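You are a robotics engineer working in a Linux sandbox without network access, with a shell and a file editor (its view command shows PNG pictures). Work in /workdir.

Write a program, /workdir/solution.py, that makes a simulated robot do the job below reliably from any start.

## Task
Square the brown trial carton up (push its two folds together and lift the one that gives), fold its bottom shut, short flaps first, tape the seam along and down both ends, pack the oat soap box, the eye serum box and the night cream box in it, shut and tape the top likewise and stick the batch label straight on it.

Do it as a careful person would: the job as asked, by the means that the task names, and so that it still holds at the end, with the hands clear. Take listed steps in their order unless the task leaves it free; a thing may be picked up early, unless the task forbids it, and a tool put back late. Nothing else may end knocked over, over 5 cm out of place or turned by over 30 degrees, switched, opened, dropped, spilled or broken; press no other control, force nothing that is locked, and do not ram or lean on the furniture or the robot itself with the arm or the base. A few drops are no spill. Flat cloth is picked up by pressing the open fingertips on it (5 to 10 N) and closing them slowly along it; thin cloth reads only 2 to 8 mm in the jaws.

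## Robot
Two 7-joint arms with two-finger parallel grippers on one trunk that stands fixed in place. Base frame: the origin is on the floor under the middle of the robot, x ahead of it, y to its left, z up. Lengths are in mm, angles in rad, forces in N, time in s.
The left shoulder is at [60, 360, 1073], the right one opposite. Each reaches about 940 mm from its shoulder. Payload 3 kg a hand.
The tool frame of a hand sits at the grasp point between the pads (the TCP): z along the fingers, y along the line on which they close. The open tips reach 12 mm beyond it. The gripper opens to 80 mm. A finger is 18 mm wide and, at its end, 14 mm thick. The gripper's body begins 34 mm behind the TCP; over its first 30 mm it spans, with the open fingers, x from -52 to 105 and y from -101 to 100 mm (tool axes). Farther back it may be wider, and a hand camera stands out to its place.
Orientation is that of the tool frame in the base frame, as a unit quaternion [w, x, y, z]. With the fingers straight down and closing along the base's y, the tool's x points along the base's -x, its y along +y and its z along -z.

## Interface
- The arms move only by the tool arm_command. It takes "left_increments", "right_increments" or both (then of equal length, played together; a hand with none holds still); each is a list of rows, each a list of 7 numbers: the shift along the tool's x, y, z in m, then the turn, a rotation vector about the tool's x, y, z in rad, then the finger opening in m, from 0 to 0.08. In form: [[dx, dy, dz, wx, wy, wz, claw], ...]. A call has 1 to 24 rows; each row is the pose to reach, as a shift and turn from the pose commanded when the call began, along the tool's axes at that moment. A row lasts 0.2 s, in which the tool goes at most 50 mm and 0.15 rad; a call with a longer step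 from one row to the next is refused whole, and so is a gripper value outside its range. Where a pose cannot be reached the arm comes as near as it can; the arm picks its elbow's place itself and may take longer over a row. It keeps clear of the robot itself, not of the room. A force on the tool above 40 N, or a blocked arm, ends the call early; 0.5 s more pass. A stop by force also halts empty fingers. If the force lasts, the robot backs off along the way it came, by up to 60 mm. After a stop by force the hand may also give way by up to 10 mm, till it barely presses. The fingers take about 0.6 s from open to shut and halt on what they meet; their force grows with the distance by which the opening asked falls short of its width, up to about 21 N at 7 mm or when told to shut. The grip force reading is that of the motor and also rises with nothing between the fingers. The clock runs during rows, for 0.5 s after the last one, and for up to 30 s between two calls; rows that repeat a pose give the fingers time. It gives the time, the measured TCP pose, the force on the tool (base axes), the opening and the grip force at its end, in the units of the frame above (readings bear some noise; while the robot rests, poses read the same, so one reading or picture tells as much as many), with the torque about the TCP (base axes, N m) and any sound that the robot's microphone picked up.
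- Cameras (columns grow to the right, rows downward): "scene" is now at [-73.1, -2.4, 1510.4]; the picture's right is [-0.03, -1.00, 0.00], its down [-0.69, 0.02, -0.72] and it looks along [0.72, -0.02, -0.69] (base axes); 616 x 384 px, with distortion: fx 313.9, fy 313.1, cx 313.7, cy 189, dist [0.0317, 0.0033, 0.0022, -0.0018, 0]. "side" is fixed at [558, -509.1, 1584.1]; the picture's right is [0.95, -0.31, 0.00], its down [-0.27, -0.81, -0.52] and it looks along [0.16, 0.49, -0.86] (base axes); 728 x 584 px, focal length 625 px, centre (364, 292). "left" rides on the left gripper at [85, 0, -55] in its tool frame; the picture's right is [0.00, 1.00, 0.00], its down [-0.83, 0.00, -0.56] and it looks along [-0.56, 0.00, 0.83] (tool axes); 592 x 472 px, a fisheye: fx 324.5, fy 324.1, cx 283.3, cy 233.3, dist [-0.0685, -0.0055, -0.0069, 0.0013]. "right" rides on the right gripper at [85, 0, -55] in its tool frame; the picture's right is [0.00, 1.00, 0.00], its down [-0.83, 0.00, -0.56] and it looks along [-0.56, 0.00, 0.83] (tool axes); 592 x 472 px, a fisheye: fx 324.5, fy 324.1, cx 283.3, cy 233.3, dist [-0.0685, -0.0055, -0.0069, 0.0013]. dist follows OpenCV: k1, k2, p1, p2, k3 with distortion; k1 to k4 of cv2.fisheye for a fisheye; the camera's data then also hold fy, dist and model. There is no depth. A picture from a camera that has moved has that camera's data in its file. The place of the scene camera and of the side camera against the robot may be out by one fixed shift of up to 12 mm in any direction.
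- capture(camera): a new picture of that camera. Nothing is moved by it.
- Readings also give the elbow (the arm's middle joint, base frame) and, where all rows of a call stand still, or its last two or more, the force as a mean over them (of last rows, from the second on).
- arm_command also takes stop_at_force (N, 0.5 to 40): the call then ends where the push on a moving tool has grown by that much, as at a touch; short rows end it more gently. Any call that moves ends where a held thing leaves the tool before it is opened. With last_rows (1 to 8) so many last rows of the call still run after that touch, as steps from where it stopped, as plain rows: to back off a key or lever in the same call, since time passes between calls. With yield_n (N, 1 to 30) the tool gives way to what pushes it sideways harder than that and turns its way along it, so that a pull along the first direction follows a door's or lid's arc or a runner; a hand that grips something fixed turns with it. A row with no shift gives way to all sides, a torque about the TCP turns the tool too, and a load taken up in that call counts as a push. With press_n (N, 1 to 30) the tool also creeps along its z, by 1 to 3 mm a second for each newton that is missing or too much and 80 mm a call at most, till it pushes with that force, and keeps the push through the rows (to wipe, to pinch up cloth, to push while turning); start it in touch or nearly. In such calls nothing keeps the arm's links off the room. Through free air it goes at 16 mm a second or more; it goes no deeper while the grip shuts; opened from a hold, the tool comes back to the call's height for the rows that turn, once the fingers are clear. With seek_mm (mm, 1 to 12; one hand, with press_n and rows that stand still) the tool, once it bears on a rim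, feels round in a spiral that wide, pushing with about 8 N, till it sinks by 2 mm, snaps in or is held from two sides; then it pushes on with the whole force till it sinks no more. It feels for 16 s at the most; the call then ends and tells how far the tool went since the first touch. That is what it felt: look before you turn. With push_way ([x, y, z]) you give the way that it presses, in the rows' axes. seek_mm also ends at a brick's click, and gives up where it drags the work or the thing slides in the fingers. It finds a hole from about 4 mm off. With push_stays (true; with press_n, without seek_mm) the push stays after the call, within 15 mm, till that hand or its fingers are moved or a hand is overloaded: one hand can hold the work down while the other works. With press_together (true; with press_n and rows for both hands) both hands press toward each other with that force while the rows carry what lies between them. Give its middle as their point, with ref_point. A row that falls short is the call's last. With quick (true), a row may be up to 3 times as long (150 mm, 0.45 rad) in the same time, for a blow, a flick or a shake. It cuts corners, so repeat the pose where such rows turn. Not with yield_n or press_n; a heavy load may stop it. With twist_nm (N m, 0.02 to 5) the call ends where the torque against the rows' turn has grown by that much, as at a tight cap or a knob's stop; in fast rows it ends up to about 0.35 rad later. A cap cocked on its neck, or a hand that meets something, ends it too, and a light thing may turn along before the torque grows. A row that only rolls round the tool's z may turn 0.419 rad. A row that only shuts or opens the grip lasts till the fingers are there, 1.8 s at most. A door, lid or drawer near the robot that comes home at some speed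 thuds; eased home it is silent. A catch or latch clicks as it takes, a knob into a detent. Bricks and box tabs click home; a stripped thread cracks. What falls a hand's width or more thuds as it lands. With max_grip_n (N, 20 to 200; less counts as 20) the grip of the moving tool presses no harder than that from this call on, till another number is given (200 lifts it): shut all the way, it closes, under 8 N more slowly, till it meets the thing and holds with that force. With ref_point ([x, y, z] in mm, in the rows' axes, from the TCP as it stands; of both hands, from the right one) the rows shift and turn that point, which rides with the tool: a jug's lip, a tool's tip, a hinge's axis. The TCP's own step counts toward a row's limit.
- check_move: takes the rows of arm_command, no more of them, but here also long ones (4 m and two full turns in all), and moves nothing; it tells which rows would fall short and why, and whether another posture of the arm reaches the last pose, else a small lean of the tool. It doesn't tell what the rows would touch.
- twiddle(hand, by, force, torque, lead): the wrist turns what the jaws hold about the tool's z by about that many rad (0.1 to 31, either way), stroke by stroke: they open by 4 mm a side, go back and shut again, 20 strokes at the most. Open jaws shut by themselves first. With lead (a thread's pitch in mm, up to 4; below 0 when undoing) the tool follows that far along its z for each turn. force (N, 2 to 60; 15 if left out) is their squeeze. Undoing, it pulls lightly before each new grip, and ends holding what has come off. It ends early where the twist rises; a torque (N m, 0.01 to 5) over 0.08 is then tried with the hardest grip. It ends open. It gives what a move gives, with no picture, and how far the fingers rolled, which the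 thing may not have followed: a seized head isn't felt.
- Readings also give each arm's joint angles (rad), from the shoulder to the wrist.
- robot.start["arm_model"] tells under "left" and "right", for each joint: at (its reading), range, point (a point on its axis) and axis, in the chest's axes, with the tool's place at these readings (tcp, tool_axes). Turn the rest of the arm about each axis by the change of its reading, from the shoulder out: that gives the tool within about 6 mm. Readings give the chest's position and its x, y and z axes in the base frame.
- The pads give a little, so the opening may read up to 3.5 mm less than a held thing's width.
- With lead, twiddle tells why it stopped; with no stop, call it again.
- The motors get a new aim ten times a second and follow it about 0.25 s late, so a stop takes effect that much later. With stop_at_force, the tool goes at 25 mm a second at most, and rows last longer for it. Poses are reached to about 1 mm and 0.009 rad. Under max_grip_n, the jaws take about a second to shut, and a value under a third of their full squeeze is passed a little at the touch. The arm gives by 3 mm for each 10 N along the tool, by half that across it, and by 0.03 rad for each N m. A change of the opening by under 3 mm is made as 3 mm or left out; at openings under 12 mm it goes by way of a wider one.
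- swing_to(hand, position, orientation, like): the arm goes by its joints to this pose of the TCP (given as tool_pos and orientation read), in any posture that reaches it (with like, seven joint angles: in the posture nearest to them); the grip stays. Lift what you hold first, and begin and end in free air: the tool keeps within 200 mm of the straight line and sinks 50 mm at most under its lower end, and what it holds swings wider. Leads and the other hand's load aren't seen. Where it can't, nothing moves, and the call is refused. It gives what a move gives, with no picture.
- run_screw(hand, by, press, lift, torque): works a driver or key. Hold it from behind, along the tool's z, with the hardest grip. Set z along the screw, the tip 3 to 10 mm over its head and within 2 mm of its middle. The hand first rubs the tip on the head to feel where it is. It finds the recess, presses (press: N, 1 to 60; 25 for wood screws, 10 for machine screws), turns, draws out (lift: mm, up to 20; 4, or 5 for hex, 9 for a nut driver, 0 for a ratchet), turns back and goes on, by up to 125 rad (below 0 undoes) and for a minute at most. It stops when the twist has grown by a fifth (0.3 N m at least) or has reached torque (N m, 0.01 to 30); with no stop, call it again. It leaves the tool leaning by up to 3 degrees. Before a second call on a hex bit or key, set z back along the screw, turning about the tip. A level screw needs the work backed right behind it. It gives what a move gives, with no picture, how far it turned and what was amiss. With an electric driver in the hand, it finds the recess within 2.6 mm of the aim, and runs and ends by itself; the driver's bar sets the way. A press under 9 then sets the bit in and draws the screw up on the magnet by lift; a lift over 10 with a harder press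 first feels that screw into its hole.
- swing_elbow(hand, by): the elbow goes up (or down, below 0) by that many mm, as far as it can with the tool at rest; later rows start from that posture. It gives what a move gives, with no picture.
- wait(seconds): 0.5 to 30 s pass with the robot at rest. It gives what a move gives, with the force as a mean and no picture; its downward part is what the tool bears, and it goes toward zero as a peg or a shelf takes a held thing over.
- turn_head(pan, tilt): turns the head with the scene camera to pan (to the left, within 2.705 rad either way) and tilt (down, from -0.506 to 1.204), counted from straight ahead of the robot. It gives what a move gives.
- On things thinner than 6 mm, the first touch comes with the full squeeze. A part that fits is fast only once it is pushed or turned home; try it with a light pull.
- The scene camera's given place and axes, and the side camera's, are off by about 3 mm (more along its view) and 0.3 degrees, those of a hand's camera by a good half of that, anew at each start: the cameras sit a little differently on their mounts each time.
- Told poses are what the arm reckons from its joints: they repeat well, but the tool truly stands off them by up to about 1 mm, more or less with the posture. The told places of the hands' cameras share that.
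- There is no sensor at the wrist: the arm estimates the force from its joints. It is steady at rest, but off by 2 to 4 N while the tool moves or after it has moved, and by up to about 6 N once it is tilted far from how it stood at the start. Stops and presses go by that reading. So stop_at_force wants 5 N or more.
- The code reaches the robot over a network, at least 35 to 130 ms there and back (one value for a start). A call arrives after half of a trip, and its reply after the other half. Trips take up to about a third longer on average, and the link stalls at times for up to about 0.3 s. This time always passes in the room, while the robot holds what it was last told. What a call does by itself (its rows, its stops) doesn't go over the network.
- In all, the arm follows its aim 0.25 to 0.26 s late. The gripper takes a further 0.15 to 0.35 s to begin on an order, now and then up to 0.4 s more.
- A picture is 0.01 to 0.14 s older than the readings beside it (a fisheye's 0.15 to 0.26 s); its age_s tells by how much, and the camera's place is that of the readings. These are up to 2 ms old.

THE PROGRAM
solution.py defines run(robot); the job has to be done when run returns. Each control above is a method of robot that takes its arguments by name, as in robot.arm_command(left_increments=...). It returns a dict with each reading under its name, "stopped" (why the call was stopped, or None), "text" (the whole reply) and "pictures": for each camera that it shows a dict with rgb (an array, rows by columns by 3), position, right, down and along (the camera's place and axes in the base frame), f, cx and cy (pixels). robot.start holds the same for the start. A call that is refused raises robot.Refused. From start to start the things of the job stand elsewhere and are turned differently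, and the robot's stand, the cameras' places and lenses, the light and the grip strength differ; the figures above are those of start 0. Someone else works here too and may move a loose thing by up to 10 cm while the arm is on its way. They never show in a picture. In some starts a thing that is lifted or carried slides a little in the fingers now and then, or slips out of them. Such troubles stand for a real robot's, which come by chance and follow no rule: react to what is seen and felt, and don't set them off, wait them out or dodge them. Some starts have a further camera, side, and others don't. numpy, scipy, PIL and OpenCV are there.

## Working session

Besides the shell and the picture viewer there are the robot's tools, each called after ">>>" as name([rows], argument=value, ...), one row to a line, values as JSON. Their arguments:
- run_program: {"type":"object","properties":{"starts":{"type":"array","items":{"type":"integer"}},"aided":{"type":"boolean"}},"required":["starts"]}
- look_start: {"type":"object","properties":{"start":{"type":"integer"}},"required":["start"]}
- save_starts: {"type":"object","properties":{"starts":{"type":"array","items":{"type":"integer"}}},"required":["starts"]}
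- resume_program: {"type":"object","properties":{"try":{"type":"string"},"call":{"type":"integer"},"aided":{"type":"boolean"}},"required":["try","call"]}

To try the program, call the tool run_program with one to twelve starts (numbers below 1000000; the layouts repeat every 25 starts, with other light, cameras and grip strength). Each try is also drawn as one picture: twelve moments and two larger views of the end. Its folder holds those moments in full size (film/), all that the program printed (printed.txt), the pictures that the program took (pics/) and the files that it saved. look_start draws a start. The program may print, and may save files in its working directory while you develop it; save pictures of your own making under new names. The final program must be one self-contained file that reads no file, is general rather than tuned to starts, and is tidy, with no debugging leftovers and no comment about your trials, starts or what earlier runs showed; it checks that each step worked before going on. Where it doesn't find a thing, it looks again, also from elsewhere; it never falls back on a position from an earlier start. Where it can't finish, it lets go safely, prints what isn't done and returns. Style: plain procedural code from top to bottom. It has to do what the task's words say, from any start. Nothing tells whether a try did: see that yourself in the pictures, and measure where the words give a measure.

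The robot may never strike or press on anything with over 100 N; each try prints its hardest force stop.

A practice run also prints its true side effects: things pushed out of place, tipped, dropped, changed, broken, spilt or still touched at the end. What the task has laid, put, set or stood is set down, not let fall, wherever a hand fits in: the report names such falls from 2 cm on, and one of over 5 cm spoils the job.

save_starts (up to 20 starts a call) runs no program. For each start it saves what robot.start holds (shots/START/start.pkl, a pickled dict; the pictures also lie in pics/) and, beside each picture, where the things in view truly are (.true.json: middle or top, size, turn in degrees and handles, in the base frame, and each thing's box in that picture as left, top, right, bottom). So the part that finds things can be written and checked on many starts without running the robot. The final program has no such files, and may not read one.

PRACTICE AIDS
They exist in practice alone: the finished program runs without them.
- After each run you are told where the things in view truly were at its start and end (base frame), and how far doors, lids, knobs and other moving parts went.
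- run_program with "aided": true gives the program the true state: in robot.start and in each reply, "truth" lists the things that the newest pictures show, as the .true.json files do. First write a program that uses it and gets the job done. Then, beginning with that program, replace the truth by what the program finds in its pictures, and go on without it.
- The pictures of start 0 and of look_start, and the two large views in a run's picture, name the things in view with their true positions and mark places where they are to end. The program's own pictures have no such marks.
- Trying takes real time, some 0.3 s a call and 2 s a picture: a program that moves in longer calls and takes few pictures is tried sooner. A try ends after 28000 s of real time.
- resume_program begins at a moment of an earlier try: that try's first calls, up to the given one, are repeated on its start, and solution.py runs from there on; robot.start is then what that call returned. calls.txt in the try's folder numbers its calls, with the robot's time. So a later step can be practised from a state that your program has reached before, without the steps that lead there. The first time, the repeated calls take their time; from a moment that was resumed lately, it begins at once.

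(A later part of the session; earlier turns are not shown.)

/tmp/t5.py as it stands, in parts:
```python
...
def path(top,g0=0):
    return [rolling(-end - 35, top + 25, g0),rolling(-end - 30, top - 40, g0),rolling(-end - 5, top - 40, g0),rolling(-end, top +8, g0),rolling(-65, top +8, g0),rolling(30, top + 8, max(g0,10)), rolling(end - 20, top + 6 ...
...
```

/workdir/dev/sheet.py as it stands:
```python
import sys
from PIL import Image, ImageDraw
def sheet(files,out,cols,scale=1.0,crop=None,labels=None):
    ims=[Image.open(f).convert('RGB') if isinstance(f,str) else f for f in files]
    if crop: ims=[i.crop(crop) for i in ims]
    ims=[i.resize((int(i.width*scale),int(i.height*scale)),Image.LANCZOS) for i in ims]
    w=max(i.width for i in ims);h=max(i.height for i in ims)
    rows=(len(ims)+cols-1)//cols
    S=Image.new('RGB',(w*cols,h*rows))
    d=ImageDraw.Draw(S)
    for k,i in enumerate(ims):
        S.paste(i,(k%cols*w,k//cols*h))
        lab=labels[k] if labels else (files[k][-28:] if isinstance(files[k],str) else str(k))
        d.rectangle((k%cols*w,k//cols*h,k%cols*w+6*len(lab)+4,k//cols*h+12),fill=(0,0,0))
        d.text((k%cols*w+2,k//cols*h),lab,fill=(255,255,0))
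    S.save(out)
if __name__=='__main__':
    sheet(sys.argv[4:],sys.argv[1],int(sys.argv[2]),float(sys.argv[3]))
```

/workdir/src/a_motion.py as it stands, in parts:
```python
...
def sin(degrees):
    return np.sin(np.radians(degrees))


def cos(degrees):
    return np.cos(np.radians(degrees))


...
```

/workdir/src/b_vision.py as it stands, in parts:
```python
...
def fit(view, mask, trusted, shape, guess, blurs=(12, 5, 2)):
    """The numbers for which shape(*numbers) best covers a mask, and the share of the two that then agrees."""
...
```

>>> run_program(starts=[14,3,0,12,9,21,24,17], aided=true)

```text
start 14: the program ran to its end; ended at 787 s after 408 calls; force stops 0; side effects: none; picture: runs/077_start14/film.png
truly, at the start (base frame, mm): brown trial carton middle [699.0, 92.0, 732.0], turned -84.0 degrees; oat soap box middle [766.0, -399.0, 745.0], turned -45.0 degrees; brown trial carton inside top [655.0, 87.0, 808.0], turned -84.0 degrees; eye serum box middle [888.0, -244.0, 747.0], turned 36.0 degrees; night cream box middle [671.0, -263.0, 750.0], turned -152.0 degrees; batch label middle [713.0, 311.0, 805.0], turned -93.0 degrees; label feeder middle [739.0, 310.0, 767.0], turned -93.0 degrees; brown trial carton left bottom flap middle [611.0, 118.0, 738.0], turned to 0.0 degrees (shut 90.0, open 0.0); brown trial carton right bottom flap middle [634.0, -101.0, 734.0], turned to -0.0 degrees (shut 90.0, open 0.0); brown trial carton left wall middle [696.0, 127.0, 738.0], turned to 2.0 degrees (shut 90.0, open 0.0); brown trial carton front bottom flap middle [611.0, 82.0, 732.0], turned to 0.0 degrees (shut 90.0, open 0.0); brown trial carton back bottom flap middle [627.0, -67.0, 741.0], turned to 0.0 degrees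 (shut 90.0, open 0.0); brown trial carton right wall middle [719.0, -92.0, 734.0], turned to 2.0 degrees (shut 90.0, open 0.0); brown trial carton back wall middle [715.0, -57.0, 741.0], turned to 178.0 degrees (shut 90.0, open 0.0); brown trial carton left top flap middle [780.0, 136.0, 738.0], turned to 0.0 degrees (shut 90.0, open 0.0); brown trial carton front top flap middle [788.0, 101.0, 732.0], turned to 0.0 degrees (shut 90.0, open 0.0)
truly, at the end (base frame, mm): brown trial carton middle [645.0, 116.0, 856.0], turned -142.0 degrees; oat soap box middle [659.0, -510.0, 745.0], turned 1.0 degrees; brown trial carton inside top [692.0, 55.0, 901.0], turned -142.0 degrees; eye serum box middle [846.0, -510.0, 747.0], turned 0.0 degrees; night cream box middle [747.0, -509.0, 750.0], turned 180.0 degrees; batch label middle [713.0, 311.0, 805.0], turned -93.0 degrees; brown trial carton front bottom flap middle [664.0, 92.0, 930.0], turned to 53.3 degrees (shut 90.0, open 0.0); label feeder middle [739.0, 310.0, 767.0], turned -93.0 degrees; brown trial carton left bottom flap middle [748.0, 100.0, 904.0], turned to 89.0 degrees (shut 90.0, open 0.0)
truly, parts that move: brown trial carton left bottom flap turns from 90 (shut) to 0 (open) degrees: 0 at the start, 0 to 151.6 on the way, 89 at the end; brown trial carton right bottom flap turns from 90 (shut) to 0 (open) degrees: -0 at the start, -0 to 154.4 on the way, 90.6 at the end; brown trial carton left wall turns from 90 (shut) to 0 (open) degrees: 2 at the start, 2 to 135 on the way, 88.1 at the end; brown trial carton front bottom flap turns from 90 (shut) to 0 (open) degrees: 0 at the start, -76.4 to 90.4 on the way, 53.3 at the end; brown trial carton back bottom flap turns from 90 (shut) to 0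 (open) degrees: 0 at the start, -74.2 to 90.4 on the way, 53.3 at the end; brown trial carton right wall turns from 90 (shut) to 0 (open) degrees: 2 at the start, 2 to 135 on the way, 88.2 at the end; brown trial carton back wall turns from 90 (shut) to 0 (open) degrees: 178 at the start, 45 to 178 on the way, 91.8 at the end; brown trial carton left top flap turns from 90 (shut) to 0 (open) degrees: 0 at the start, 0 to 0 on the way, 0 at the end
> lay_gun_down @399 t=763
END @408 t=786.5 real=1210

start 3: the program ran to its end; ended at 1497 s after 716 calls; force stops 0; side effects: none; picture: runs/077_start3/film.png
truly, at the start (base frame, mm): oat soap box middle [664.0, -316.0, 745.0], turned 43.0 degrees; brown trial carton inside top [677.0, 139.0, 808.0], turned -88.0 degrees; eye serum box middle [795.0, -206.0, 747.0], turned 50.0 degrees; night cream box middle [770.0, -316.0, 750.0], turned -54.0 degrees; batch label middle [725.0, 349.0, 805.0], turned -87.0 degrees; brown trial carton left bottom flap middle [636.0, 173.0, 738.0], turned to 0.0 degrees (shut 90.0, open 0.0); brown trial carton front bottom flap middle [633.0, 138.0, 732.0], turned to 0.0 degrees (shut 90.0, open 0.0); label feeder middle [751.0, 350.0, 767.0], turned -87.0 degrees; brown trial carton left wall middle [721.0, 175.0, 738.0], turned to 2.0 degrees (shut 90.0, open 0.0); brown trial carton back bottom flap middle [637.0, -12.0, 741.0], turned to 0.0 degrees (shut 90.0, open 0.0); brown trial carton left top flap middle [806.0, 178.0, 738.0], turned to 0.0 degrees (shut 90.0, open 0.0)
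truly, at the end (base frame, mm): brown trial carton middle [783.0, 0.0, 782.0], turned -91.0 degrees; batch label middle [675.0, 3.0, 835.0], turned 179.0 degrees; label feeder middle [751.0, 350.0, 767.0], turned -87.0 degrees
truly, parts that move: brown trial carton left bottom flap turns from 90 (shut) to 0 (open) degrees: 0 at the start, 0 to 149.3 on the way, 89.7 at the end; brown trial carton front bottom flap turns from 90 (shut) to 0 (open) degrees: 0 at the start, -75.9 to 90.3 on the way, 90 at the end; brown trial carton left wall turns from 90 (shut) to 0 (open) degrees: 2 at the start, 2 to 135 on the way, 89.5 at the end; brown trial carton back bottom flap turns from 90 (shut) to 0 (open) degrees: 0 at the start, -74.7 to 90.3 on the way, 90 at the end; brown trial carton left top flap turns from 90 (shut) to 0 (open) degrees: 0 at the start, 0 to 151.8 on the way, 89.9 at the end; brown trial carton right bottom flap turns from 90 (shut) to 0 (open) degrees: -0 at the start, -0 to 155 on the way, 89.7 at the end; brown trial carton right wall turns from 90 (shut) to 0 (open) degrees: 2 at the start, 2 to 92.4 on the way, 89.5 at the end; brown trial carton back wall turns from 90 (shut) to 0 (open) degrees: 178 at the start, 45 to 178 on the way, 90.5 at the end
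The carton is packed, taped and labelled.
END @716 t=1496.7 real=2059

start 0: the program ran to its end; ended at 1054 s after 490 calls; force stops 0; side effects: none; picture: runs/077_start0/film.png
truly, at the start (base frame, mm): brown trial carton middle [735.0, 105.0, 732.0], turned -90.0 degrees; oat soap box middle [609.0, -346.0, 745.0], turned 164.0 degrees; brown trial carton inside top [690.0, 105.0, 808.0], turned -90.0 degrees; eye serum box middle [826.0, -206.0, 747.0], turned -142.0 degrees; night cream box middle [751.0, -374.0, 750.0], turned -60.0 degrees; batch label middle [675.0, 315.0, 805.0], turned -90.0 degrees; label feeder middle [701.0, 315.0, 767.0], turned -90.0 degrees; brown trial carton left bottom flap middle [650.0, 140.0, 738.0], turned to 0.0 degrees (shut 90.0, open 0.0); brown trial carton left wall middle [735.0, 140.0, 738.0], turned to 2.0 degrees (shut 90.0, open 0.0); brown trial carton front bottom flap middle [646.0, 105.0, 732.0], turned to 0.0 degrees (shut 90.0, open 0.0); blue tape gun middle [764.0, 469.0, 759.0], turned 10.0 degrees; brown trial carton left top flap middle [820.0, 140.0, 738.0], turned to 0.0 degrees (shut 90.0, open 0.0); brown trial carton right bottom flap middle [650.0, -80.0, 734.0], turned to -0.0 degrees (shut 90.0, open 0.0); brown trial carton back bottom flap middle [646.0, -45.0, 741.0], turned to 0.0 degrees (shut 90.0, open 0.0); brown trial carton front top flap middle [824.0, 105.0, 732.0], turned to 0.0 degrees (shut 90.0, open 0.0); brown trial carton right wall middle [735.0, -80.0, 734.0], turned to 2.0 degrees (shut 90.0, open 0.0)
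truly, at the end (base frame, mm): brown trial carton middle [706.0, -4.0, 782.0], turned -142.0 degrees; oat soap box middle [627.0, -518.0, 745.0], turned 180.0 degrees; brown trial carton inside top [658.0, 56.0, 738.0], turned -142.0 degrees; eye serum box middle [815.0, -514.0, 747.0], turned -180.0 degrees; night cream box middle [715.0, -513.0, 750.0], turned -90.0 degrees; batch label middle [675.0, 315.0, 805.0], turned -90.0 degrees; brown trial carton back top flap middle [592.0, 133.0, 862.0], turned to -40.8 degrees (shut 90.0, open 0.0); label feeder middle [701.0, 315.0, 767.0], turned -90.0 degrees; brown trial carton left top flap middle [744.0, 124.0, 867.0], turned to 0.0 degrees (shut 90.0, open 0.0); blue tape gun middle [783.0, 523.0, 759.0], turned 11.0 degrees; brown trial carton back wall middle [607.0, 114.0, 782.0], turned to 91.7 degrees (shut 90.0, open 0.0)
truly, parts that move: brown trial carton left bottom flap turns from 90 (shut) to 0 (open) degrees: 0 at the start, 0 to 152 on the way, 89.9 at the end; brown trial carton left wall turns from 90 (shut) to 0 (open) degrees: 2 at the start, 2 to 135 on the way, 88.3 at the end; brown trial carton front bottom flap turns from 90 (shut) to 0 (open) degrees: 0 at the start, -76.5 to 90.3 on the way, 90.2 at the end; brown trial carton left top flap turns from 90 (shut) to 0 (open) degrees: 0 at the start, 0 to 0 on the way, 0 at the end; brown trial carton right bottom flap turns from 90 (shut) to 0 (open) degrees: -0 at the start, -0 to 151.6 on the way, 89.9 at the end; brown trial carton back bottom flap turns from 90 (shut) to 0 (open) degrees: 0 at the start, -74.4 to 90.3 on the way, 90.2 at the end; brown trial carton front top flap turns from 90 (shut) to 0 (open) degrees: 0 at the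 start, -74.3 to 2.2 on the way, -39.8 at the end; brown trial carton right wall turns from 90 (shut) to 0 (open) degrees: 2 at the start, 2 to 135 on the way, 88.3 at the end
   !! 481 ['right hand out of reach, approached as far as the arm can: row 3 (row 3: joint 1 at its end (1 is at the shoulder); short by 14.0 mm and 0.0 rad)']
END @490 t=1053.8 real=1511

start 12: the program ran to its end; ended at 782 s after 411 calls; force stops 0; side effects: none; picture: runs/077_start12/film.png
truly, at the start (base frame, mm): oat soap box middle [674.0, -72.0, 745.0], turned 146.0 degrees; brown trial carton inside top [679.0, 267.0, 808.0], turned -100.0 degrees; eye serum box middle [587.0, -73.0, 747.0], turned -93.0 degrees; night cream box middle [644.0, -243.0, 750.0], turned -134.0 degrees; batch label middle [757.0, 457.0, 805.0], turned -93.0 degrees; brown trial carton left bottom flap middle [645.0, 309.0, 738.0], turned to 0.0 degrees (shut 90.0, open 0.0); brown trial carton right wall middle [690.0, 77.0, 734.0], turned to 2.0 degrees (shut 90.0, open 0.0); brown trial carton front bottom flap middle [635.0, 275.0, 732.0], turned to 0.0 degrees (shut 90.0, open 0.0); brown trial carton right top flap middle [773.0, 62.0, 734.0], turned to -0.0 degrees (shut 90.0, open 0.0); brown trial carton right bottom flap middle [606.0, 92.0, 734.0], turned to -0.0 degrees (shut 90.0, open 0.0); brown trial carton back wall middle [696.0, 112.0, 741.0], turned to 178.0 degrees (shut 90.0, open 0.0); brown trial carton back top flap middle [783.0, 96.0, 741.0], turned to 0.0 degrees (shut 90.0, open 0.0); brown trial carton back bottom flap middle [608.0, 128.0, 741.0], turned to 0.0 degrees (shut 90.0, open 0.0); brown trial carton left wall middle [729.0, 294.0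, 738.0], turned to 2.0 degrees (shut 90.0, open 0.0); label feeder middle [783.0, 456.0, 767.0], turned -93.0 degrees; brown trial carton left top flap middle [813.0, 278.0, 738.0], turned to 0.0 degrees (shut 90.0, open 0.0)
truly, at the end (base frame, mm): brown trial carton middle [613.0, 116.0, 856.0], turned -142.0 degrees; oat soap box middle [625.0, -363.0, 745.0], turned 0.0 degrees; brown trial carton inside top [661.0, 55.0, 901.0], turned -142.0 degrees; eye serum box middle [814.0, -362.0, 747.0], turned -179.0 degrees; night cream box middle [715.0, -363.0, 750.0], turned -180.0 degrees; batch label middle [757.0, 457.0, 805.0], turned -93.0 degrees; brown trial carton front bottom flap middle [632.0, 92.0, 930.0], turned to 53.3 degrees (shut 90.0, open 0.0); label feeder middle [783.0, 456.0, 767.0], turned -93.0 degrees; brown trial carton left bottom flap middle [716.0, 101.0, 904.0], turned to 88.3 degrees (shut 90.0, open 0.0); brown trial carton left wall middle [747.0, 123.0, 856.0], turned to 88.5 degrees (shut 90.0, open 0.0)
truly, parts that move: brown trial carton left bottom flap turns from 90 (shut) to 0 (open) degrees: 0 at the start, 0 to 150.1 on the way, 88.3 at the end; brown trial carton right wall turns from 90 (shut) to 0 (open) degrees: 2 at the start, 2 to 135 on the way, 88.5 at the end; brown trial carton front bottom flap turns from 90 (shut) to 0 (open) degrees: 0 at the start, -75.8 to 90.3 on the way, 53.3 at the end; brown trial carton right top flap turns from 90 (shut) to 0 (open) degrees: -0 at the start, -0 to -0 on the way, -0 at the end; brown trial carton right bottom flap turns from 90 (shut) to 0 (open) degrees: -0 at the start, -0 to 153.9 on the way, 90.2 at the end; brown trial carton back wall turns from 90 (shut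) to 0 (open) degrees: 178 at the start, 45 to 178 on the way, 91.5 at the end; brown trial carton back top flap turns from 90 (shut) to 0 (open) degrees: 0 at the start, 0 to 1.3 on the way, 1 at the end; brown trial carton back bottom flap turns from 90 (shut) to 0 (open) degrees: 0 at the start, -74.9 to 90.3 on the way, 53.3 at the end
> lay_gun_down @402 t=758
END @411 t=781.8 real=1214

start 9: the program ran to its end; ended at 856 s after 447 calls; force stops 5, the hardest at 67 N; side effects: none; picture: runs/077_start9/film.png
truly, at the start (base frame, mm): brown trial carton middle [682.0, 62.0, 732.0], turned -86.0 degrees; oat soap box middle [732.0, -362.0, 745.0], turned 148.0 degrees; brown trial carton inside top [638.0, 59.0, 808.0], turned -86.0 degrees; eye serum box middle [864.0, -295.0, 747.0], turned 161.0 degrees; night cream box middle [681.0, -264.0, 750.0], turned -44.0 degrees; batch label middle [720.0, 308.0, 805.0], turned -101.0 degrees; label feeder middle [745.0, 303.0, 767.0], turned -101.0 degrees; brown trial carton left wall middle [680.0, 97.0, 738.0], turned to 2.0 degrees (shut 90.0, open 0.0); brown trial carton left bottom flap middle [595.0, 91.0, 738.0], turned to 0.0 degrees (shut 90.0, open 0.0); brown trial carton left top flap middle [764.0, 104.0, 738.0], turned to 0.0 degrees (shut 90.0, open 0.0); brown trial carton front bottom flap middle [594.0, 56.0, 732.0], turned to 0.0 degrees (shut 90.0, open 0.0); brown trial carton front top flap middle [771.0, 69.0, 732.0], turned to 0.0 degrees (shut 90.0, open 0.0); blue tape gun middle [814.0, 469.0, 759.0], turned 10.0 degrees; brown trial carton back bottom flap middle [605.0, -94.0, 741.0], turned to 0.0 degrees (shut 90.0, open 0.0); brown trial carton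 back wall middle [693.0, -87.0, 741.0], turned to 178.0 degrees (shut 90.0, open 0.0); brown trial carton back top flap middle [782.0, -81.0, 741.0], turned to 0.0 degrees (shut 90.0, open 0.0)
truly, at the end (base frame, mm): brown trial carton middle [444.0, 427.0, 52.0], turned -122.0 degrees; oat soap box middle [663.0, -501.0, 745.0], turned -180.0 degrees; eye serum box middle [853.0, -501.0, 747.0], turned 180.0 degrees; night cream box middle [752.0, -501.0, 750.0], turned -90.0 degrees; batch label middle [720.0, 308.0, 805.0], turned -101.0 degrees; label feeder middle [745.0, 303.0, 767.0], turned -101.0 degrees
truly, parts that move: brown trial carton left wall turns from 90 (shut) to 0 (open) degrees: 2 at the start, 2 to 135 on the way, 88.4 at the end; brown trial carton left bottom flap turns from 90 (shut) to 0 (open) degrees: 0 at the start, 0 to 150.2 on the way, 97.5 at the end; brown trial carton left top flap turns from 90 (shut) to 0 (open) degrees: 0 at the start, 0 to 0 on the way, 0 at the end; brown trial carton front bottom flap turns from 90 (shut) to 0 (open) degrees: 0 at the start, -76.2 to 90.5 on the way, 90.5 at the end; brown trial carton front top flap turns from 90 (shut) to 0 (open) degrees: 0 at the start, -0.6 to 1.2 on the way, 0.1 at the end; brown trial carton back bottom flap turns from 90 (shut) to 0 (open) degrees: 0 at the start, -74.8 to 91.1 on the way, 91 at the end; brown trial carton back wall turns from 90 (shut) to 0 (open) degrees: 178 at the start, 45 to 178 on the way, 91.6 at the end; brown trial carton back top flap turns from 90 (shut) to 0 (open) degrees: 0 at the start, 0 to 1.7 on the way, 1.7 at the end
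> lay_gun_down @437 t=828
END @447 t=855.5 real=1312

start 21: the program ran to its end; ended at 797 s after 408 calls; force stops 0; side effects: none; picture: runs/077_start21/film.png
truly, at the start (base frame, mm): brown trial carton middle [735.0, 105.0, 732.0], turned -90.0 degrees; oat soap box middle [614.0, -282.0, 745.0], turned 171.0 degrees; brown trial carton inside top [690.0, 105.0, 808.0], turned -90.0 degrees; eye serum box middle [643.0, -421.0, 747.0], turned 178.0 degrees; night cream box middle [766.0, -235.0, 750.0], turned 35.0 degrees; batch label middle [675.0, 315.0, 805.0], turned -90.0 degrees; brown trial carton right bottom flap middle [650.0, -80.0, 734.0], turned to -0.0 degrees (shut 90.0, open 0.0); brown trial carton back bottom flap middle [646.0, -45.0, 741.0], turned to 0.0 degrees (shut 90.0, open 0.0); brown trial carton back wall middle [735.0, -45.0, 741.0], turned to 178.0 degrees (shut 90.0, open 0.0); brown trial carton left bottom flap middle [650.0, 140.0, 738.0], turned to 0.0 degrees (shut 90.0, open 0.0); label feeder middle [701.0, 315.0, 767.0], turned -90.0 degrees; brown trial carton front bottom flap middle [646.0, 105.0, 732.0], turned to 0.0 degrees (shut 90.0, open 0.0); brown trial carton left wall middle [735.0, 140.0, 738.0], turned to 2.0 degrees (shut 90.0, open 0.0); brown trial carton back top flap middle [824.0, -45.0, 741.0], turned to 0.0 degrees (shut 90.0, open 0.0); brown trial carton left top flap middle [820.0, 140.0, 738.0], turned to 0.0 degrees (shut 90.0, open 0.0)
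truly, at the end (base frame, mm): brown trial carton middle [608.0, 114.0, 856.0], turned -142.0 degrees; oat soap box middle [616.0, -501.0, 745.0], turned 180.0 degrees; eye serum box middle [804.0, -501.0, 747.0], turned -180.0 degrees; night cream box middle [706.0, -501.0, 750.0], turned 0.0 degrees; batch label middle [675.0, 315.0, 805.0], turned -90.0 degrees; label feeder middle [701.0, 315.0, 767.0], turned -90.0 degrees; brown trial carton front bottom flap middle [627.0, 90.0, 930.0], turned to 53.3 degrees (shut 90.0, open 0.0); brown trial carton left bottom flap middle [711.0, 98.0, 904.0], turned to 89.6 degrees (shut 90.0, open 0.0); blue tape gun middle [768.0, 521.0, 759.0], turned 10.0 degrees; brown trial carton left wall middle [742.0, 120.0, 856.0], turned to 88.0 degrees (shut 90.0, open 0.0)
truly, parts that move: brown trial carton right bottom flap turns from 90 (shut) to 0 (open) degrees: -0 at the start, -0 to 152.1 on the way, 89.6 at the end; brown trial carton back bottom flap turns from 90 (shut) to 0 (open) degrees: 0 at the start, -74.7 to 90.3 on the way, 53.3 at the end; brown trial carton back wall turns from 90 (shut) to 0 (open) degrees: 178 at the start, 45 to 178 on the way, 92 at the end; brown trial carton left bottom flap turns from 90 (shut) to 0 (open) degrees: 0 at the start, 0 to 152.1 on the way, 89.6 at the end; brown trial carton front bottom flap turns from 90 (shut) to 0 (open) degrees: 0 at the start, -76.2 to 90.3 on the way, 53.3 at the end; brown trial carton left wall turns from 90 (shut) to 0 (open) degrees: 2 at the start, 2 to 135 on the way, 88 at the end; brown trial carton back top flap turns from 90 (shut) to 0 (open) degrees: 0 at the start, 0 to 1.7 on the way, 1.7 at the end; brown trial carton left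 top flap turns from 90 (shut) to 0 (open) degrees: 0 at the start, 0 to 0 on the way, 0 at the end
> lay_gun_down @399 t=774
END @408 t=797.3 real=1216

start 24: the program ran to its end; ended at 1558 s after 714 calls; force stops 0; side effects: none; picture: runs/077_start24/film.png
truly, at the start (base frame, mm): brown trial carton middle [713.0, 156.0, 732.0], turned -98.0 degrees; oat soap box middle [733.0, -326.0, 745.0], turned -107.0 degrees; brown trial carton inside top [669.0, 162.0, 808.0], turned -98.0 degrees; eye serum box middle [913.0, -180.0, 747.0], turned -142.0 degrees; night cream box middle [626.0, -127.0, 750.0], turned -83.0 degrees; batch label middle [665.0, 403.0, 805.0], turned -101.0 degrees; brown trial carton left bottom flap middle [634.0, 203.0, 738.0], turned to 0.0 degrees (shut 90.0, open 0.0); brown trial carton front bottom flap middle [625.0, 168.0, 732.0], turned to 0.0 degrees (shut 90.0, open 0.0); label feeder middle [690.0, 398.0, 767.0], turned -101.0 degrees; brown trial carton left wall middle [718.0, 191.0, 738.0], turned to 2.0 degrees (shut 90.0, open 0.0); brown trial carton back bottom flap middle [605.0, 20.0, 741.0], turned to 0.0 degrees (shut 90.0, open 0.0); brown trial carton back wall middle [693.0, 8.0, 741.0], turned to 178.0 degrees (shut 90.0, open 0.0); brown trial carton left top flap middle [802.0, 180.0, 738.0], turned to 0.0 degrees (shut 90.0, open 0.0); brown trial carton front top flap middle [801.0, 144.0, 732.0], turned to 0.0 degrees (shut 90.0, open 0.0); brown trial carton back top flap middle [781.0, -4.0, 741.0], turned to 0.0 degrees (shut 90.0, open 0.0)
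truly, at the end (base frame, mm): brown trial carton middle [783.0, 0.0, 782.0], turned -91.0 degrees; batch label middle [674.0, 4.0, 835.0], turned 179.0 degrees; label feeder middle [690.0, 398.0, 767.0], turned -101.0 degrees; blue tape gun middle [762.0, 577.0, 759.0], turned 10.0 degrees
truly, parts that move: brown trial carton left bottom flap turns from 90 (shut) to 0 (open) degrees: 0 at the start, 0 to 150.2 on the way, 89.7 at the end; brown trial carton front bottom flap turns from 90 (shut) to 0 (open) degrees: 0 at the start, -76.3 to 90.3 on the way, 90 at the end; brown trial carton left wall turns from 90 (shut) to 0 (open) degrees: 2 at the start, 2 to 135 on the way, 88.7 at the end; brown trial carton back bottom flap turns from 90 (shut) to 0 (open) degrees: 0 at the start, -73.3 to 90.3 on the way, 90 at the end; brown trial carton back wall turns from 90 (shut) to 0 (open) degrees: 178 at the start, 45 to 178 on the way, 91.3 at the end; brown trial carton left top flap turns from 90 (shut) to 0 (open) degrees: 0 at the start, 0 to 151.9 on the way, 89.9 at the end; brown trial carton front top flap turns from 90 (shut) to 0 (open) degrees: 0 at the start, -73.4 to 90.3 on the way, 90.2 at the end; brown trial carton back top flap turns from 90 (shut) to 0 (open) degrees: 0 at the start, -75.5 to 90.3 on the way, 90.2 at the end
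The carton is packed, taped and labelled.
END @714 t=1557.6 real=2140

start 17: the program ran to its end; ended at 1464 s after 695 calls; force stops 0; side effects: none; picture: runs/077_start17/film.png
truly, at the start (base frame, mm): oat soap box middle [672.0, -334.0, 745.0], turned -108.0 degrees; brown trial carton inside top [677.0, 201.0, 808.0], turned -95.0 degrees; eye serum box middle [762.0, -128.0, 747.0], turned 15.0 degrees; night cream box middle [761.0, -213.0, 750.0], turned 150.0 degrees; batch label middle [685.0, 405.0, 805.0], turned -96.0 degrees; brown trial carton left bottom flap middle [640.0, 239.0, 738.0], turned to 0.0 degrees (shut 90.0, open 0.0); brown trial carton front bottom flap middle [633.0, 205.0, 732.0], turned to 0.0 degrees (shut 90.0, open 0.0); label feeder middle [711.0, 403.0, 767.0], turned -96.0 degrees; brown trial carton left wall middle [725.0, 231.0, 738.0], turned to 2.0 degrees (shut 90.0, open 0.0); brown trial carton right bottom flap middle [619.0, 20.0, 734.0], turned to -0.0 degrees (shut 90.0, open 0.0); brown trial carton back bottom flap middle [619.0, 56.0, 741.0], turned to 0.0 degrees (shut 90.0, open 0.0); brown trial carton left top flap middle [809.0, 223.0, 738.0], turned to 0.0 degrees (shut 90.0, open 0.0); brown trial carton right wall middle [704.0, 12.0, 734.0], turned to 2.0 degrees (shut 90.0, open 0.0); brown trial carton back wall middle [707.0, 47.0, 741.0], turned to 178.0 degrees (shut 90.0, open 0.0); brown trial carton front top flap middle [810.0, 188.0, 732.0], turned to 0.0 degrees (shut 90.0, open 0.0); brown trial carton back top flap middle [796.0, 39.0, 741.0], turned to 0.0 degrees (shut 90.0, open 0.0)
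truly, at the end (base frame, mm): brown trial carton middle [783.0, 0.0, 782.0], turned -91.0 degrees; batch label middle [674.0, 5.0, 835.0], turned 179.0 degrees; label feeder middle [711.0, 403.0, 767.0], turned -96.0 degrees; blue tape gun middle [761.0, 579.0, 759.0], turned 11.0 degrees
truly, parts that move: brown trial carton left bottom flap turns from 90 (shut) to 0 (open) degrees: 0 at the start, 0 to 149.4 on the way, 89.7 at the end; brown trial carton front bottom flap turns from 90 (shut) to 0 (open) degrees: 0 at the start, -76.1 to 90.3 on the way, 90 at the end; brown trial carton left wall turns from 90 (shut) to 0 (open) degrees: 2 at the start, 2 to 135 on the way, 88.5 at the end; brown trial carton right bottom flap turns from 90 (shut) to 0 (open) degrees: -0 at the start, -0 to 154 on the way, 89.7 at the end; brown trial carton back bottom flap turns from 90 (shut) to 0 (open) degrees: 0 at the start, -75.2 to 90.3 on the way, 90 at the end; brown trial carton left top flap turns from 90 (shut) to 0 (open) degrees: 0 at the start, 0 to 149 on the way, 89.9 at the end; brown trial carton right wall turns from 90 (shut) to 0 (open) degrees: 2 at the start, 2 to 135 on the way, 88.5 at the end; brown trial carton back wall turns from 90 (shut) to 0 (open) degrees: 178 at the start, 45 to 178 on the way, 91.5 at the end
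The carton is packed, taped and labelled.
END @695 t=1463.6 real=1999
```

```bash
cd /workdir; ./brief 077 150
```

```text
== 077_start0
[6 @194 t=418]    ** 258 heard: snap
   ** 299 heard: snap
[10 @407 t=868]    !! 421 ['right hand out of reach, approached as far as the arm can: row 18 (row 18: joint 1 at its end (1 is at the shoulder); shor
    TROUBLE pack a move was stopped (out of reach) 421
   !! 425 ['right hand out of reach, approached as far as the arm can: row 3 (row 3: joint 1 at its end (1 is at the shoulder); short by 14.0 mm and 0
   !! 449 ['right hand out of reach, approached as far as the arm can: row 18 (row 18: joint 1 at its end (1 is at the shoulder); short by 11.0 mm and
    TROUBLE pack a move was stopped (out of reach) 449
   !! 453 ['right hand out of reach, approached as far as the arm can: row 3 (row 3: joint 1 at its end (1 is at the shoulder); short by 14.0 mm and 0
   !! 477 ['right hand out of reach, approached as far as the arm can: row 18 (row 18: joint 1 at its end (1 is at the shoulder); short by 11.0 mm and
    TROUBLE pack a move was stopped (out of reach) 477
Stopped: a move was stopped (out of reach). Not done: pack the oat soap box, pack the night cream box, pack the eye serum box, fold the top shut, tape
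   !! 481 ['right hand out of reach, approached as far as the arm can: row 3 (row 3: joint 1 at its end (1 is at the shoulder); short by 14.0 mm and 0
END @490 t=1053.8 real=1511
== 077_start12
[6 @195 t=420]     TROUBLE tape_shut the tape does not take 264
    TROUBLE tape_shut the tape does not take 331
    TROUBLE tape_shut the tape does not take 398
Stopped: the tape does not take. Not done: tape the bottom, slide the carton clear, turn it upright, open out its top, pack the oat soap box, pack the
END @411 t=781.8 real=1214
== 077_start14
[6 @194 t=422]     TROUBLE tape_shut the tape does not take 260
    TROUBLE tape_shut the tape does not take 328
    TROUBLE tape_shut the tape does not take 395
Stopped: the tape does not take. Not done: tape the bottom, slide the carton clear, turn it upright, open out its top, pack the oat soap box, pack the
END @408 t=786.5 real=1210
== 077_start17
[6 @195 t=419]    ** 254 heard: snap
   ** 278 heard: snap
[14 @490 t=1065]    ** 533 heard: snap
   ** 559 heard: snap
[16 @608 t=1308]     label in hand 69 0.6635714297952752 1.4224454999391059
[17 @649 t=1396]     label 4.7875978988177375 31.964260754675593 0.37259951893412335
[19 @691 t=1454] The carton is packed, taped and labelled.
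END @695 t=1463.6 real=1999
== 077_start21
[6 @194 t=426]     TROUBLE tape_shut the tape does not take 261
    TROUBLE tape_shut the tape does not take 328
    TROUBLE tape_shut the tape does not take 395
Stopped: the tape does not take. Not done: tape the bottom, slide the carton clear, turn it upright, open out its top, pack the oat soap box, pack the
END @408 t=797.3 real=1216
== 077_start24
[1 @5 t=6]    !! 59 stopped in row 4 (right hand): the held thing left the tool; the commanded pose is now the measured one
[6 @217 t=471]    ** 276 heard: snap
   ** 301 heard: snap
[14 @512 t=1140]    ** 554 heard: snap
[16 @627 t=1393]     label in hand 69 0.413435149971648 4.009012300572403
[17 @668 t=1485]     label 4.042669274424958 33.28195237423384 -0.37339077272287113
[19 @710 t=1548] The carton is packed, taped and labelled.
END @714 t=1557.6 real=2140
== 077_start3
[6 @194 t=420]    ** 259 heard: snap
   ** 290 heard: snap
[14 @503 t=1087]    ** 552 heard: snap
   ** 579 heard: snap
[16 @628 t=1338]     label in hand 69 0.3590097767109688 0.44092071611253203
[17 @670 t=1427]     label 2.7395782092526937 31.4945264839665 0.07834792215010111
[19 @712 t=1488] The carton is packed, taped and labelled.
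END @716 t=1496.7 real=2059
== 077_start9
[6 @209 t=444]    ** 274 heard: snap
   !! 283 stopped in row 5 (left hand): the force on the tool passed its limit at 62 N (the readings are from after the stop); the commanded pose is n
    TROUBLE tape_shut the tape gun was stopped (stopped in row 5 (left hand): the force on the tool passed its limit at 62 N (the readings are from af
   !! 291 stopped in row 11 (left hand): the force on the tool passed its limit at 40 N (the readings are from after the stop); the commanded pose is 
   ** 349 heard: snap
   !! 358 stopped in row 5 (left hand): the force on the tool passed its limit at 67 N (the readings are from after the stop); the commanded pose is n
    TROUBLE tape_shut the tape gun was stopped (stopped in row 5 (left hand): the force on the tool passed its limit at 67 N (the readings are from af
   !! 366 stopped in row 9 (left hand): the force on the tool passed its limit at 42 N (the readings are from after the stop); the commanded pose is n
   ** 424 heard: snap
   !! 433 stopped in row 4 (left hand): the force on the tool passed its limit at 66 N (the readings are from after the stop); the commanded pose is n
    TROUBLE tape_shut the tape gun was stopped (stopped in row 4 (left hand): the force on the tool passed its limit at 66 N (the readings are from af
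Stopped: the tape gun was stopped (stopped in row 4 (left hand): the force on the tool passed its limit at 66 N (the readings are from after the stop)
END @447 t=855.5 real=1312
```

```bash
cd /workdir; for s in 12 14 21 17 0; do echo "=== $s"; grep -m1 -A1 "gun up" runs/077_start$s/log.txt | cut -c1-130;  awk '/> tack_flaps/{n++} n==1' runs/077_start$s/log.txt | grep -E "roller|hold" | head -9 | cut -c1-140;  done
```

```text
=== 12
    [gun up, droop 0.2 24.6] @231 l [714.6 641.2 770.3] e[-0.7 -0.4  0.3] F[ 1.5  0.7 -5.1] g21.8
        gun in hand [-52.4  17.4 -15. ] [array([ 41.3,   0.4, -15.5])]
    [hold] @240 r [598.4   5.6 921.9] e[ 1.   1.1 10.4] F[-0.9 -0.7 17.9] g68.5
    roller @243 [ 22.5   1.4 929.1] e [ 0.4  1.4 -0. ] F [-0.4 -2.5] M 0.17 T 0.04 g21.8 R [-1. 18.] 
    roller @244 [ 22.1  -0.  923.7] e [-0.  -0.   0.6] F [-0.2 -1.9] M 0.05 T -0.03 g21.8 R [-1.2 17.9] 
    roller @245 [ 18.8   0.  923.8] e [-3.3  0.   4.7] F [0.5 3.5] M -0.28 T -0.63 g21.8 R [-0.9 17.8] 
    roller @246 [ 19.4   0.1 922.8] e [-4.7  0.1  5. ] F [-0.4  4.5] M -0.73 T -0.91 g21.8 R [-1.2 18.5] 
    roller @247 [ 98.8   0.3 920.7] e [-5.4  0.3  6.3] F [-2.7  5.9] M -0.77 T -1.09 g22.2 R [-0.7 17.8] 
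    roller @248 [130.3   0.4 893.8] e [ 0.2  0.4 -0.2] F [ 0.3 -1.1] M 0.31 T 0.10 g21.8 R [-1.3 18.3] 
    roller @249 [123.2   0.2 896. ] e [ 4.8  0.2 -2.9] F [ 5.1 -3.6] M 0.96 T 0.77 g22.6 R [-1.5 17.8] 
    roller @250 [119.1  -0.1 900.5] e [ 5.1 -0.1 -3.5] F [ 5.7 -3.2] M 1.11 T 0.83 g22.9 R [-1.4 18.2] 
=== 14
    [gun up, droop 0.0 24.9] @230 l [761.9 493.9 769.9] e[-0.6 -0.5 -0.1] F[-1.5  1.8 -4.4] g22.0
        gun in hand [-54.7  18.9 -16.2] [array([ 39.5,   0.8, -16. ])]
    [hold] @239 r [630.1   4.8 922. ] e[ 1.2  1.1 10.5] F[-4.7 -1.3 19.7] g68.2
    roller @242 [ 21.2   0.2 929.2] e [-0.9  0.2  0.1] F [ 1.3 -4.7] M 0.12 T -0.04 g22.0 R [-4.  19.5] 
    roller @243 [ 20.6  -0.3 925.7] e [-1.5 -0.3  2.6] F [ 0.9 -2.1] M -0.23 T -0.28 g22.0 R [-4.4 19.9] 
    roller @244 [ 19.8  -0.  925. ] e [-4.3 -0.   5.4] F [0.6 2.3] M -0.72 T -0.78 g22.0 R [-3.8 19.4] 
    roller @245 [ 98.1   1.2 923.2] e [-6.1  1.2  6.8] F [-1.  2.] M -0.93 T -1.11 g22.0 R [-3.6 19.5] 
    roller @246 [129.7   0.6 893.8] e [-0.4  0.6 -0.1] F [ 0.5 -6.5] M 0.13 T 0.01 g22.0 R [-4.9 20.4] 
    roller @247 [123.5   0.2 897. ] e [ 5.1  0.2 -1.9] F [ 4.6 -4.8] M 0.81 T 0.79 g22.6 R [-4.8 18.6] 
    roller @248 [119.3   0.9 901.4] e [ 5.3  0.9 -2.5] F [ 5.5 -7.5] M 0.89 T 0.82 g23.2 R [-5.8 19.6] 
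    roller @249 [115.3   0.3 906.3] e [ 5.7  0.3 -2.8] F [ 5.6 -7. ] M 0.92 T 0.90 g23.9 R [-5.7 19.6] 
=== 21
    [gun up, droop 3.0 26.8] @230 l [715.5 495.3 769.7] e[-0.7 -0.2 -0.3] F[ 1.3 -0.3 -7.1] g22.0
        gun in hand [-50.7  17.6 -13.3] [array([ 42.3,  -0.4, -17.3])]
    [hold] @239 r [590.8   2.4 921.8] e[ 1.1  0.7 10.3] F[-0.8 -0.6 20. ] g68.2
    roller @242 [ 22.    0.7 929.3] e [-0.1  0.7  0.2] F [ 0.3 -4.6] M 0.16 T -0.03 g22.0 R [-0.5 19.7] 
    roller @243 [ 22.3   0.5 923.2] e [0.2 0.5 0.1] F [-0.6 -3.5] M 0.22 T -0.03 g22.0 R [-1.5 20.4] 
    roller @244 [ 20.2   0.5 922.1] e [-1.9  0.5  3. ] F [0.  0.1] M -0.22 T -0.39 g22.0 R [-0.7 19.8] 
    roller @245 [ 20.2   0.6 921.5] e [-3.9  0.6  5.4] F [-0.4  3.2] M -0.56 T -0.84 g22.0 R [-0.4 19.7] 
    roller @246 [ 97.6  -0.5 919.4] e [-6.6 -0.5  6.6] F [-2.3  2.9] M -0.94 T -1.19 g22.3 R [-1.  19.9] 
    roller @247 [129.9   0.6 894.2] e [-0.2  0.6  0.3] F [-0.6 -3.1] M 0.08 T 0.06 g22.0 R [-1.3 20.5] 
    roller @248 [123.1   0.9 896.9] e [ 4.7  0.9 -2. ] F [ 5.3 -5.1] M 0.74 T 0.51 g22.6 R [-1.5 21. ] 
    roller @249 [119.5   0.9 900.4] e [ 5.6  0.9 -3.5] F [ 5.2 -6. ] M 0.86 T 0.72 g23.2 R [-2.2 21. ] 
=== 17
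    [gun up, droop 0.0 25.1] @231 l [715.  589.7 769.5] e[-0.3 -0.5 -0.5] F[ 0.3  0.  -5.7] g22.1
        gun in hand [-50.2  16.9 -15.4] [array([ 43.8,  -0.2, -15.6])]
    [hold] @240 r [589.8   6.3 921.2] e[1.2 1.  9.7] F[-1.9  0.2 19.2] g68.6
    roller @243 [ 22.6  -0.2 929.2] e [ 0.5 -0.2  0. ] F [-0.8 -4. ] M 0.02 T 0.09 g22.1 R [-2.2 19.8] 
    roller @244 [ 21.8   0.2 923.2] e [-0.3  0.2  0. ] F [-0.6 -3.9] M -0.02 T 0.09 g22.1 R [-2.3 20. ] 
    roller @245 [ 20.8   0.2 920.8] e [-1.3  0.2  1.7] F [-0.6 -0.8] M -0.37 T -0.22 g21.8 R [-1.9 19.6] 
    roller @246 [ 18.5   0.3 920.8] e [-3.5  0.3  5.7] F [-0.1  3.7] M -0.79 T -0.69 g21.8 R [-1.9 19.7] r
    roller @247 [ 18.5   0.3 920.9] e [-5.6  0.3  6. ] F [-2.   2.8] M -1.05 T -1.00 g21.8 R [-2.2 19.9] r
    roller @248 [ 96.3   0.6 919.7] e [-7.9  0.6  8.2] F [-2.3  5.4] M -1.35 T -1.41 g21.8 R [-1.3 19.3] rrr
    roller @249 [130.4   0.9 893.1] e [ 0.4  0.9 -0.8] F [-1.  -4.1] M 0.01 T 0.12 g22.1 R [-2.6 20.1] rrrr
    roller @250 [125.6   1.5 895.5] e [ 7.2  1.5 -3.3] F [ 6.3 -3.6] M 0.92 T 1.07 g22.1 R [-4.  20.8] rrrrr
=== 0
    [gun up, droop 5.3 23.9] @230 l [716.8 493.5 768.9] e[-0.6  0.  -1.1] F[-0.2  1.7 -2.7] g22.0
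        gun in hand [-50.4  16.9  -9.7] [array([ 41.9,  -0.4, -19.7])]
    [hold] @239 r [592.    4.5 921.3] e[1.3 1.1 9.8] F[-0.9 -3.4 18. ] g68.0
    roller @242 [ 21.9   0.5 928.9] e [-0.1  0.5 -0.2] F [ 0.7 -1.6] M 0.18 T 0.04 g22.0 R [-2.7 17.8] 
    roller @243 [ 22.4   0.2 923.4] e [0.3 0.2 0.3] F [ 1.2 -2.2] M 0.12 T 0.04 g22.0 R [-3.  18.2] 
    roller @244 [ 21.2   0.2 921.1] e [-0.9  0.2  2. ] F [ 1.6 -0.6] M -0.10 T -0.17 g21.9 R [-2.6 17.9] 
    roller @245 [ 18.6   0.2 920.7] e [-3.5  0.2  5.5] F [2.6 4.3] M -0.58 T -0.66 g21.9 R [-2.4 17.5] r
    roller @246 [ 19.4   0.1 919.9] e [-4.7  0.1  5.3] F [1.3 4.3] M -0.68 T -0.81 g22.0 R [-2.2 17.6] r
    roller @247 [ 99.2   1.7 916.2] e [-4.9  1.7  4.9] F [-0.2  4.2] M -0.80 T -0.93 g22.6 R [-1.8 17. ] rrr
    roller @248 [130.5  -0.3 894. ] e [ 0.5 -0.3  0.1] F [ 2.2 -2.3] M 0.23 T -0.00 g22.4 R [-2.6 17.5] rrrr
    roller @249 [120.9   0.5 896.9] e [ 2.5  0.5 -1.9] F [ 5.2 -3.4] M 0.48 T 0.51 g22.4 R [-2.5 17.4] rrrr
```

```bash
cd /workdir; cat > /tmp/lat.py <<'E'
import re,glob,sys
import numpy as np
num=lambda s:[float(x) for x in re.findall(r'-?\d+\.?\d*',s)]
for d in sorted(glob.glob('/workdir/runs/07[47]*'))+sorted(glob.glob('/workdir/runs/06[789]*')):
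    L=open(d+'/log.txt').read().split('\n'); fit=gun=None; droop=0
    for i,l in enumerate(L):
        if l.startswith('    fit'): fit=num(l)
        if 'gun in hand' in l and 'array' in l: gun=num(l)
        if 'droop' in l: droop=num(l)[0]
        if '> tack_flaps' in l and gun:
            T=[x for x in L[i-2:i+4] if x.startswith('    T') and 'mid' in x] 
            T2=[x for x in L[i-2:i+4] if x.startswith('    T') and 'inside' in x]
            if not T2: continue
            ins=num(T2[-1].split('inside')[1]); yaw=fit[2]; n=np.array([-np.sin(np.radians(yaw)),np.cos(np.radians(yaw))])
            off=(np.array(fit[:2])-ins[:2])@n
            zr=gun[2]+(gun[2]-gun[5])*140/93
            want=-16.4+191.5*np.sin(np.radians(droop))
            R=[x for x in L[i:i+9] if 'roller' in x]
            rip=any(re.search(r'\] r',x) for x in R)
            print(d[-11:], f"carton off {off:5.1f} roller {-(zr-want):5.1f} sum {off-(zr-want):5.1f} droop {droop} x {gun[0]} y {gun[1]} took {rip}")
E
python3 /tmp/lat.py
```

```text
/074_start0 carton off   0.2 roller -20.5 sum -20.3 droop 0 x -50.9 y 17.3 took False
/074_start0 carton off   0.4 roller -22.4 sum -22.0 droop 0 x -51.7 y 16.7 took False
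/074_start0 carton off   0.2 roller -18.1 sum -18.0 droop 0 x -50.9 y 17.0 took False
074_start12 carton off  -1.1 roller  -0.5 sum  -1.6 droop 0 x -52.2 y 17.7 took False
074_start12 carton off  -2.5 roller  -0.1 sum  -2.6 droop 0 x -51.9 y 17.4 took False
074_start12 carton off  -1.6 roller  -2.2 sum  -3.8 droop 0 x -52.7 y 17.6 took False
074_start14 carton off  -1.7 roller   0.1 sum  -1.6 droop 0 x -54.3 y 19.0 took False
/074_start3 carton off  -0.6 roller   0.7 sum   0.1 droop 0 x -49.1 y 17.6 took True
/077_start0 carton off   0.4 roller  -4.1 sum  -3.7 droop 5.3 x -50.4 y 16.9 took True
077_start12 carton off  -0.6 roller  -1.5 sum  -2.1 droop 0.2 x -52.4 y 17.4 took False
077_start12 carton off  -0.1 roller  -1.4 sum  -1.5 droop 0.3 x -51.9 y 17.8 took False
077_start12 carton off   0.1 roller  -0.9 sum  -0.8 droop 0.2 x -52.5 y 17.8 took False
077_start14 carton off  -0.5 roller   0.1 sum  -0.4 droop 0.0 x -54.7 y 18.9 took False
077_start14 carton off   1.1 roller  -0.4 sum   0.7 droop 0.0 x -54.3 y 18.5 took False
077_start14 carton off   1.2 roller   0.5 sum   1.7 droop 0.0 x -54.6 y 18.5 took False
077_start17 carton off  -0.4 roller  -1.3 sum  -1.7 droop 0.0 x -50.2 y 16.9 took True
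077_start21 carton off  -1.6 roller   0.9 sum  -0.7 droop 3.0 x -50.7 y 17.6 took False
077_start21 carton off  -2.0 roller  -0.2 sum  -2.2 droop 0.0 x -49.4 y 17.2 took False
077_start21 carton off  -0.1 roller   0.4 sum   0.3 droop 0.0 x -50.3 y 17.7 took False
077_start24 carton off   1.1 roller   0.7 sum   1.8 droop 0.0 x -52.9 y 18.0 took True
/077_start3 carton off   1.5 roller   2.3 sum   3.8 droop 0.0 x -49.0 y 17.5 took True
/077_start9 carton off  -1.6 roller  -0.9 sum  -2.5 droop 6.3 x -53.6 y 17.2 took True
/077_start9 carton off  -1.2 roller  -0.6 sum  -1.8 droop 5.6 x -52.1 y 16.7 took True
/077_start9 carton off  -1.4 roller   0.3 sum  -1.0 droop 5.9 x -51.9 y 16.7 took True
/068_start7 carton off   1.3 roller   2.2 sum   3.5 droop 0 x -51.7 y 17.0 took True
```

```bash
cd /workdir; for s in 12 14 21 17; do ls runs/077_start$s/pics | grep png | awk -F_ '$1>255 && $1<320' | tr '\n' ' '; echo; done; ls runs/077_start12/film; awk '/> tack_flaps/{n++} n==1' runs/077_start12/log.txt | grep -E "roller" | tail -n +9 | head -14 | cut -c1-140
```

```text
257_left.png 266_left.png 270_left.png 271_scene.png 277_right.png 280_side.png 296_side.png 305_scene.png 306_side.png 
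256_left.png 265_left.png 269_left.png 270_scene.png 276_right.png 279_side.png 292_side.png 301_scene.png 302_side.png 319_right.png 
256_left.png 265_left.png 269_left.png 270_scene.png 276_right.png 279_side.png 293_side.png 302_scene.png 303_side.png 
257_left.png 266_left.png 270_left.png 271_scene.png 277_right.png 280_side.png 292_side.png 296_scene.png 298_side.png 301_side.png 312_side.png 317_side.png 
00_0s.png
01_33s.png
02_68s.png
03_103s.png
04_152s.png
05_234s.png
06_329s.png
07_434s.png
08_555s.png
09_618s.png
10_700s.png
11_782s.png
    roller @251 [115.2   0.6 905.4] e [ 5.6  0.6 -3.8] F [ 5.2 -4. ] M 1.03 T 0.84 g23.7 R [-2.  17.9] 
    roller @252 [110.    0.5 911.6] e [ 4.5  0.5 -2.9] F [ 6.  -2.3] M 0.89 T 0.68 g24.4 R [-2.3 18.3] 
    roller @253 [107.4   0.6 915.4] e [ 5.8  0.6 -4.7] F [ 6.7 -3.1] M 1.10 T 0.95 g25.2 R [-2.5 19.2] 
    roller @254 [104.1   0.9 921.3] e [ 6.3  0.9 -4.4] F [ 6.9 -2.9] M 1.06 T 0.93 g25.9 R [-2.7 18.7] 
    roller @255 [103.9   0.4 895.5] e [ 6.   0.4 -2.3] F [ 6.  -1.3] M 1.09 T 0.82 g25.9 R [-2.8 19.4] 
    roller @257 [ 97.2  -0.5 888.2] e [ 5.5 -0.5 -2.4] F [ 6.  -5.1] M 1.15 T 0.72 g25.9 R [-2.2 19. ] 
    roller @258 [ 97.2   0.5 886.5] e [ 7.1  0.5 -1.5] F [ 7.7 -1.8] M 0.96 T 0.78 g25.9 R [-0.9 17.8] 
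    roller @259 [ 97.    0.3 883.2] e [ 8.3  0.3 -2. ] F [ 8.4 -2.6] M 1.24 T 0.94 g26.3 R [-1.9 17.5] 
    roller @260 [ 95.5  -0.1 881.1] e [ 8.1 -0.1 -1.3] F [ 7.5 -2. ] M 1.07 T 0.85 g26.3 R [-1.8 17.4] 
    roller @261 [ 95.3   0.7 880.7] e [8.8 0.7 1.1] F [9.7 2.1] M 0.88 T 0.88 g26.3 R [-2.  17.7] 
    roller @262 [ 95.6  -0.1 879.7] e [ 9.8 -0.1  3.1] F [9.8 4.4] M 1.06 T 1.01 g26.6 R [-1.  17.2] 
    roller @263 [139.8   0.3 970.3] e [-0.6  0.3  0. ] F [ 0.9 -3.8] M 0.14 T -0.03 g22.6 R [-1.4 17.4] 
```

```bash
cd /workdir; python3 - <<'E'
import sys; sys.path.insert(0,'dev')
from sheet import sheet
sheet(['runs/077_start12/pics/296_side.png','runs/077_start14/pics/292_side.png','runs/077_start17/pics/292_side.png'],'/tmp/a.png',3,1.6,crop=(220,0,520,300))
E
```

```text
(no output)
```

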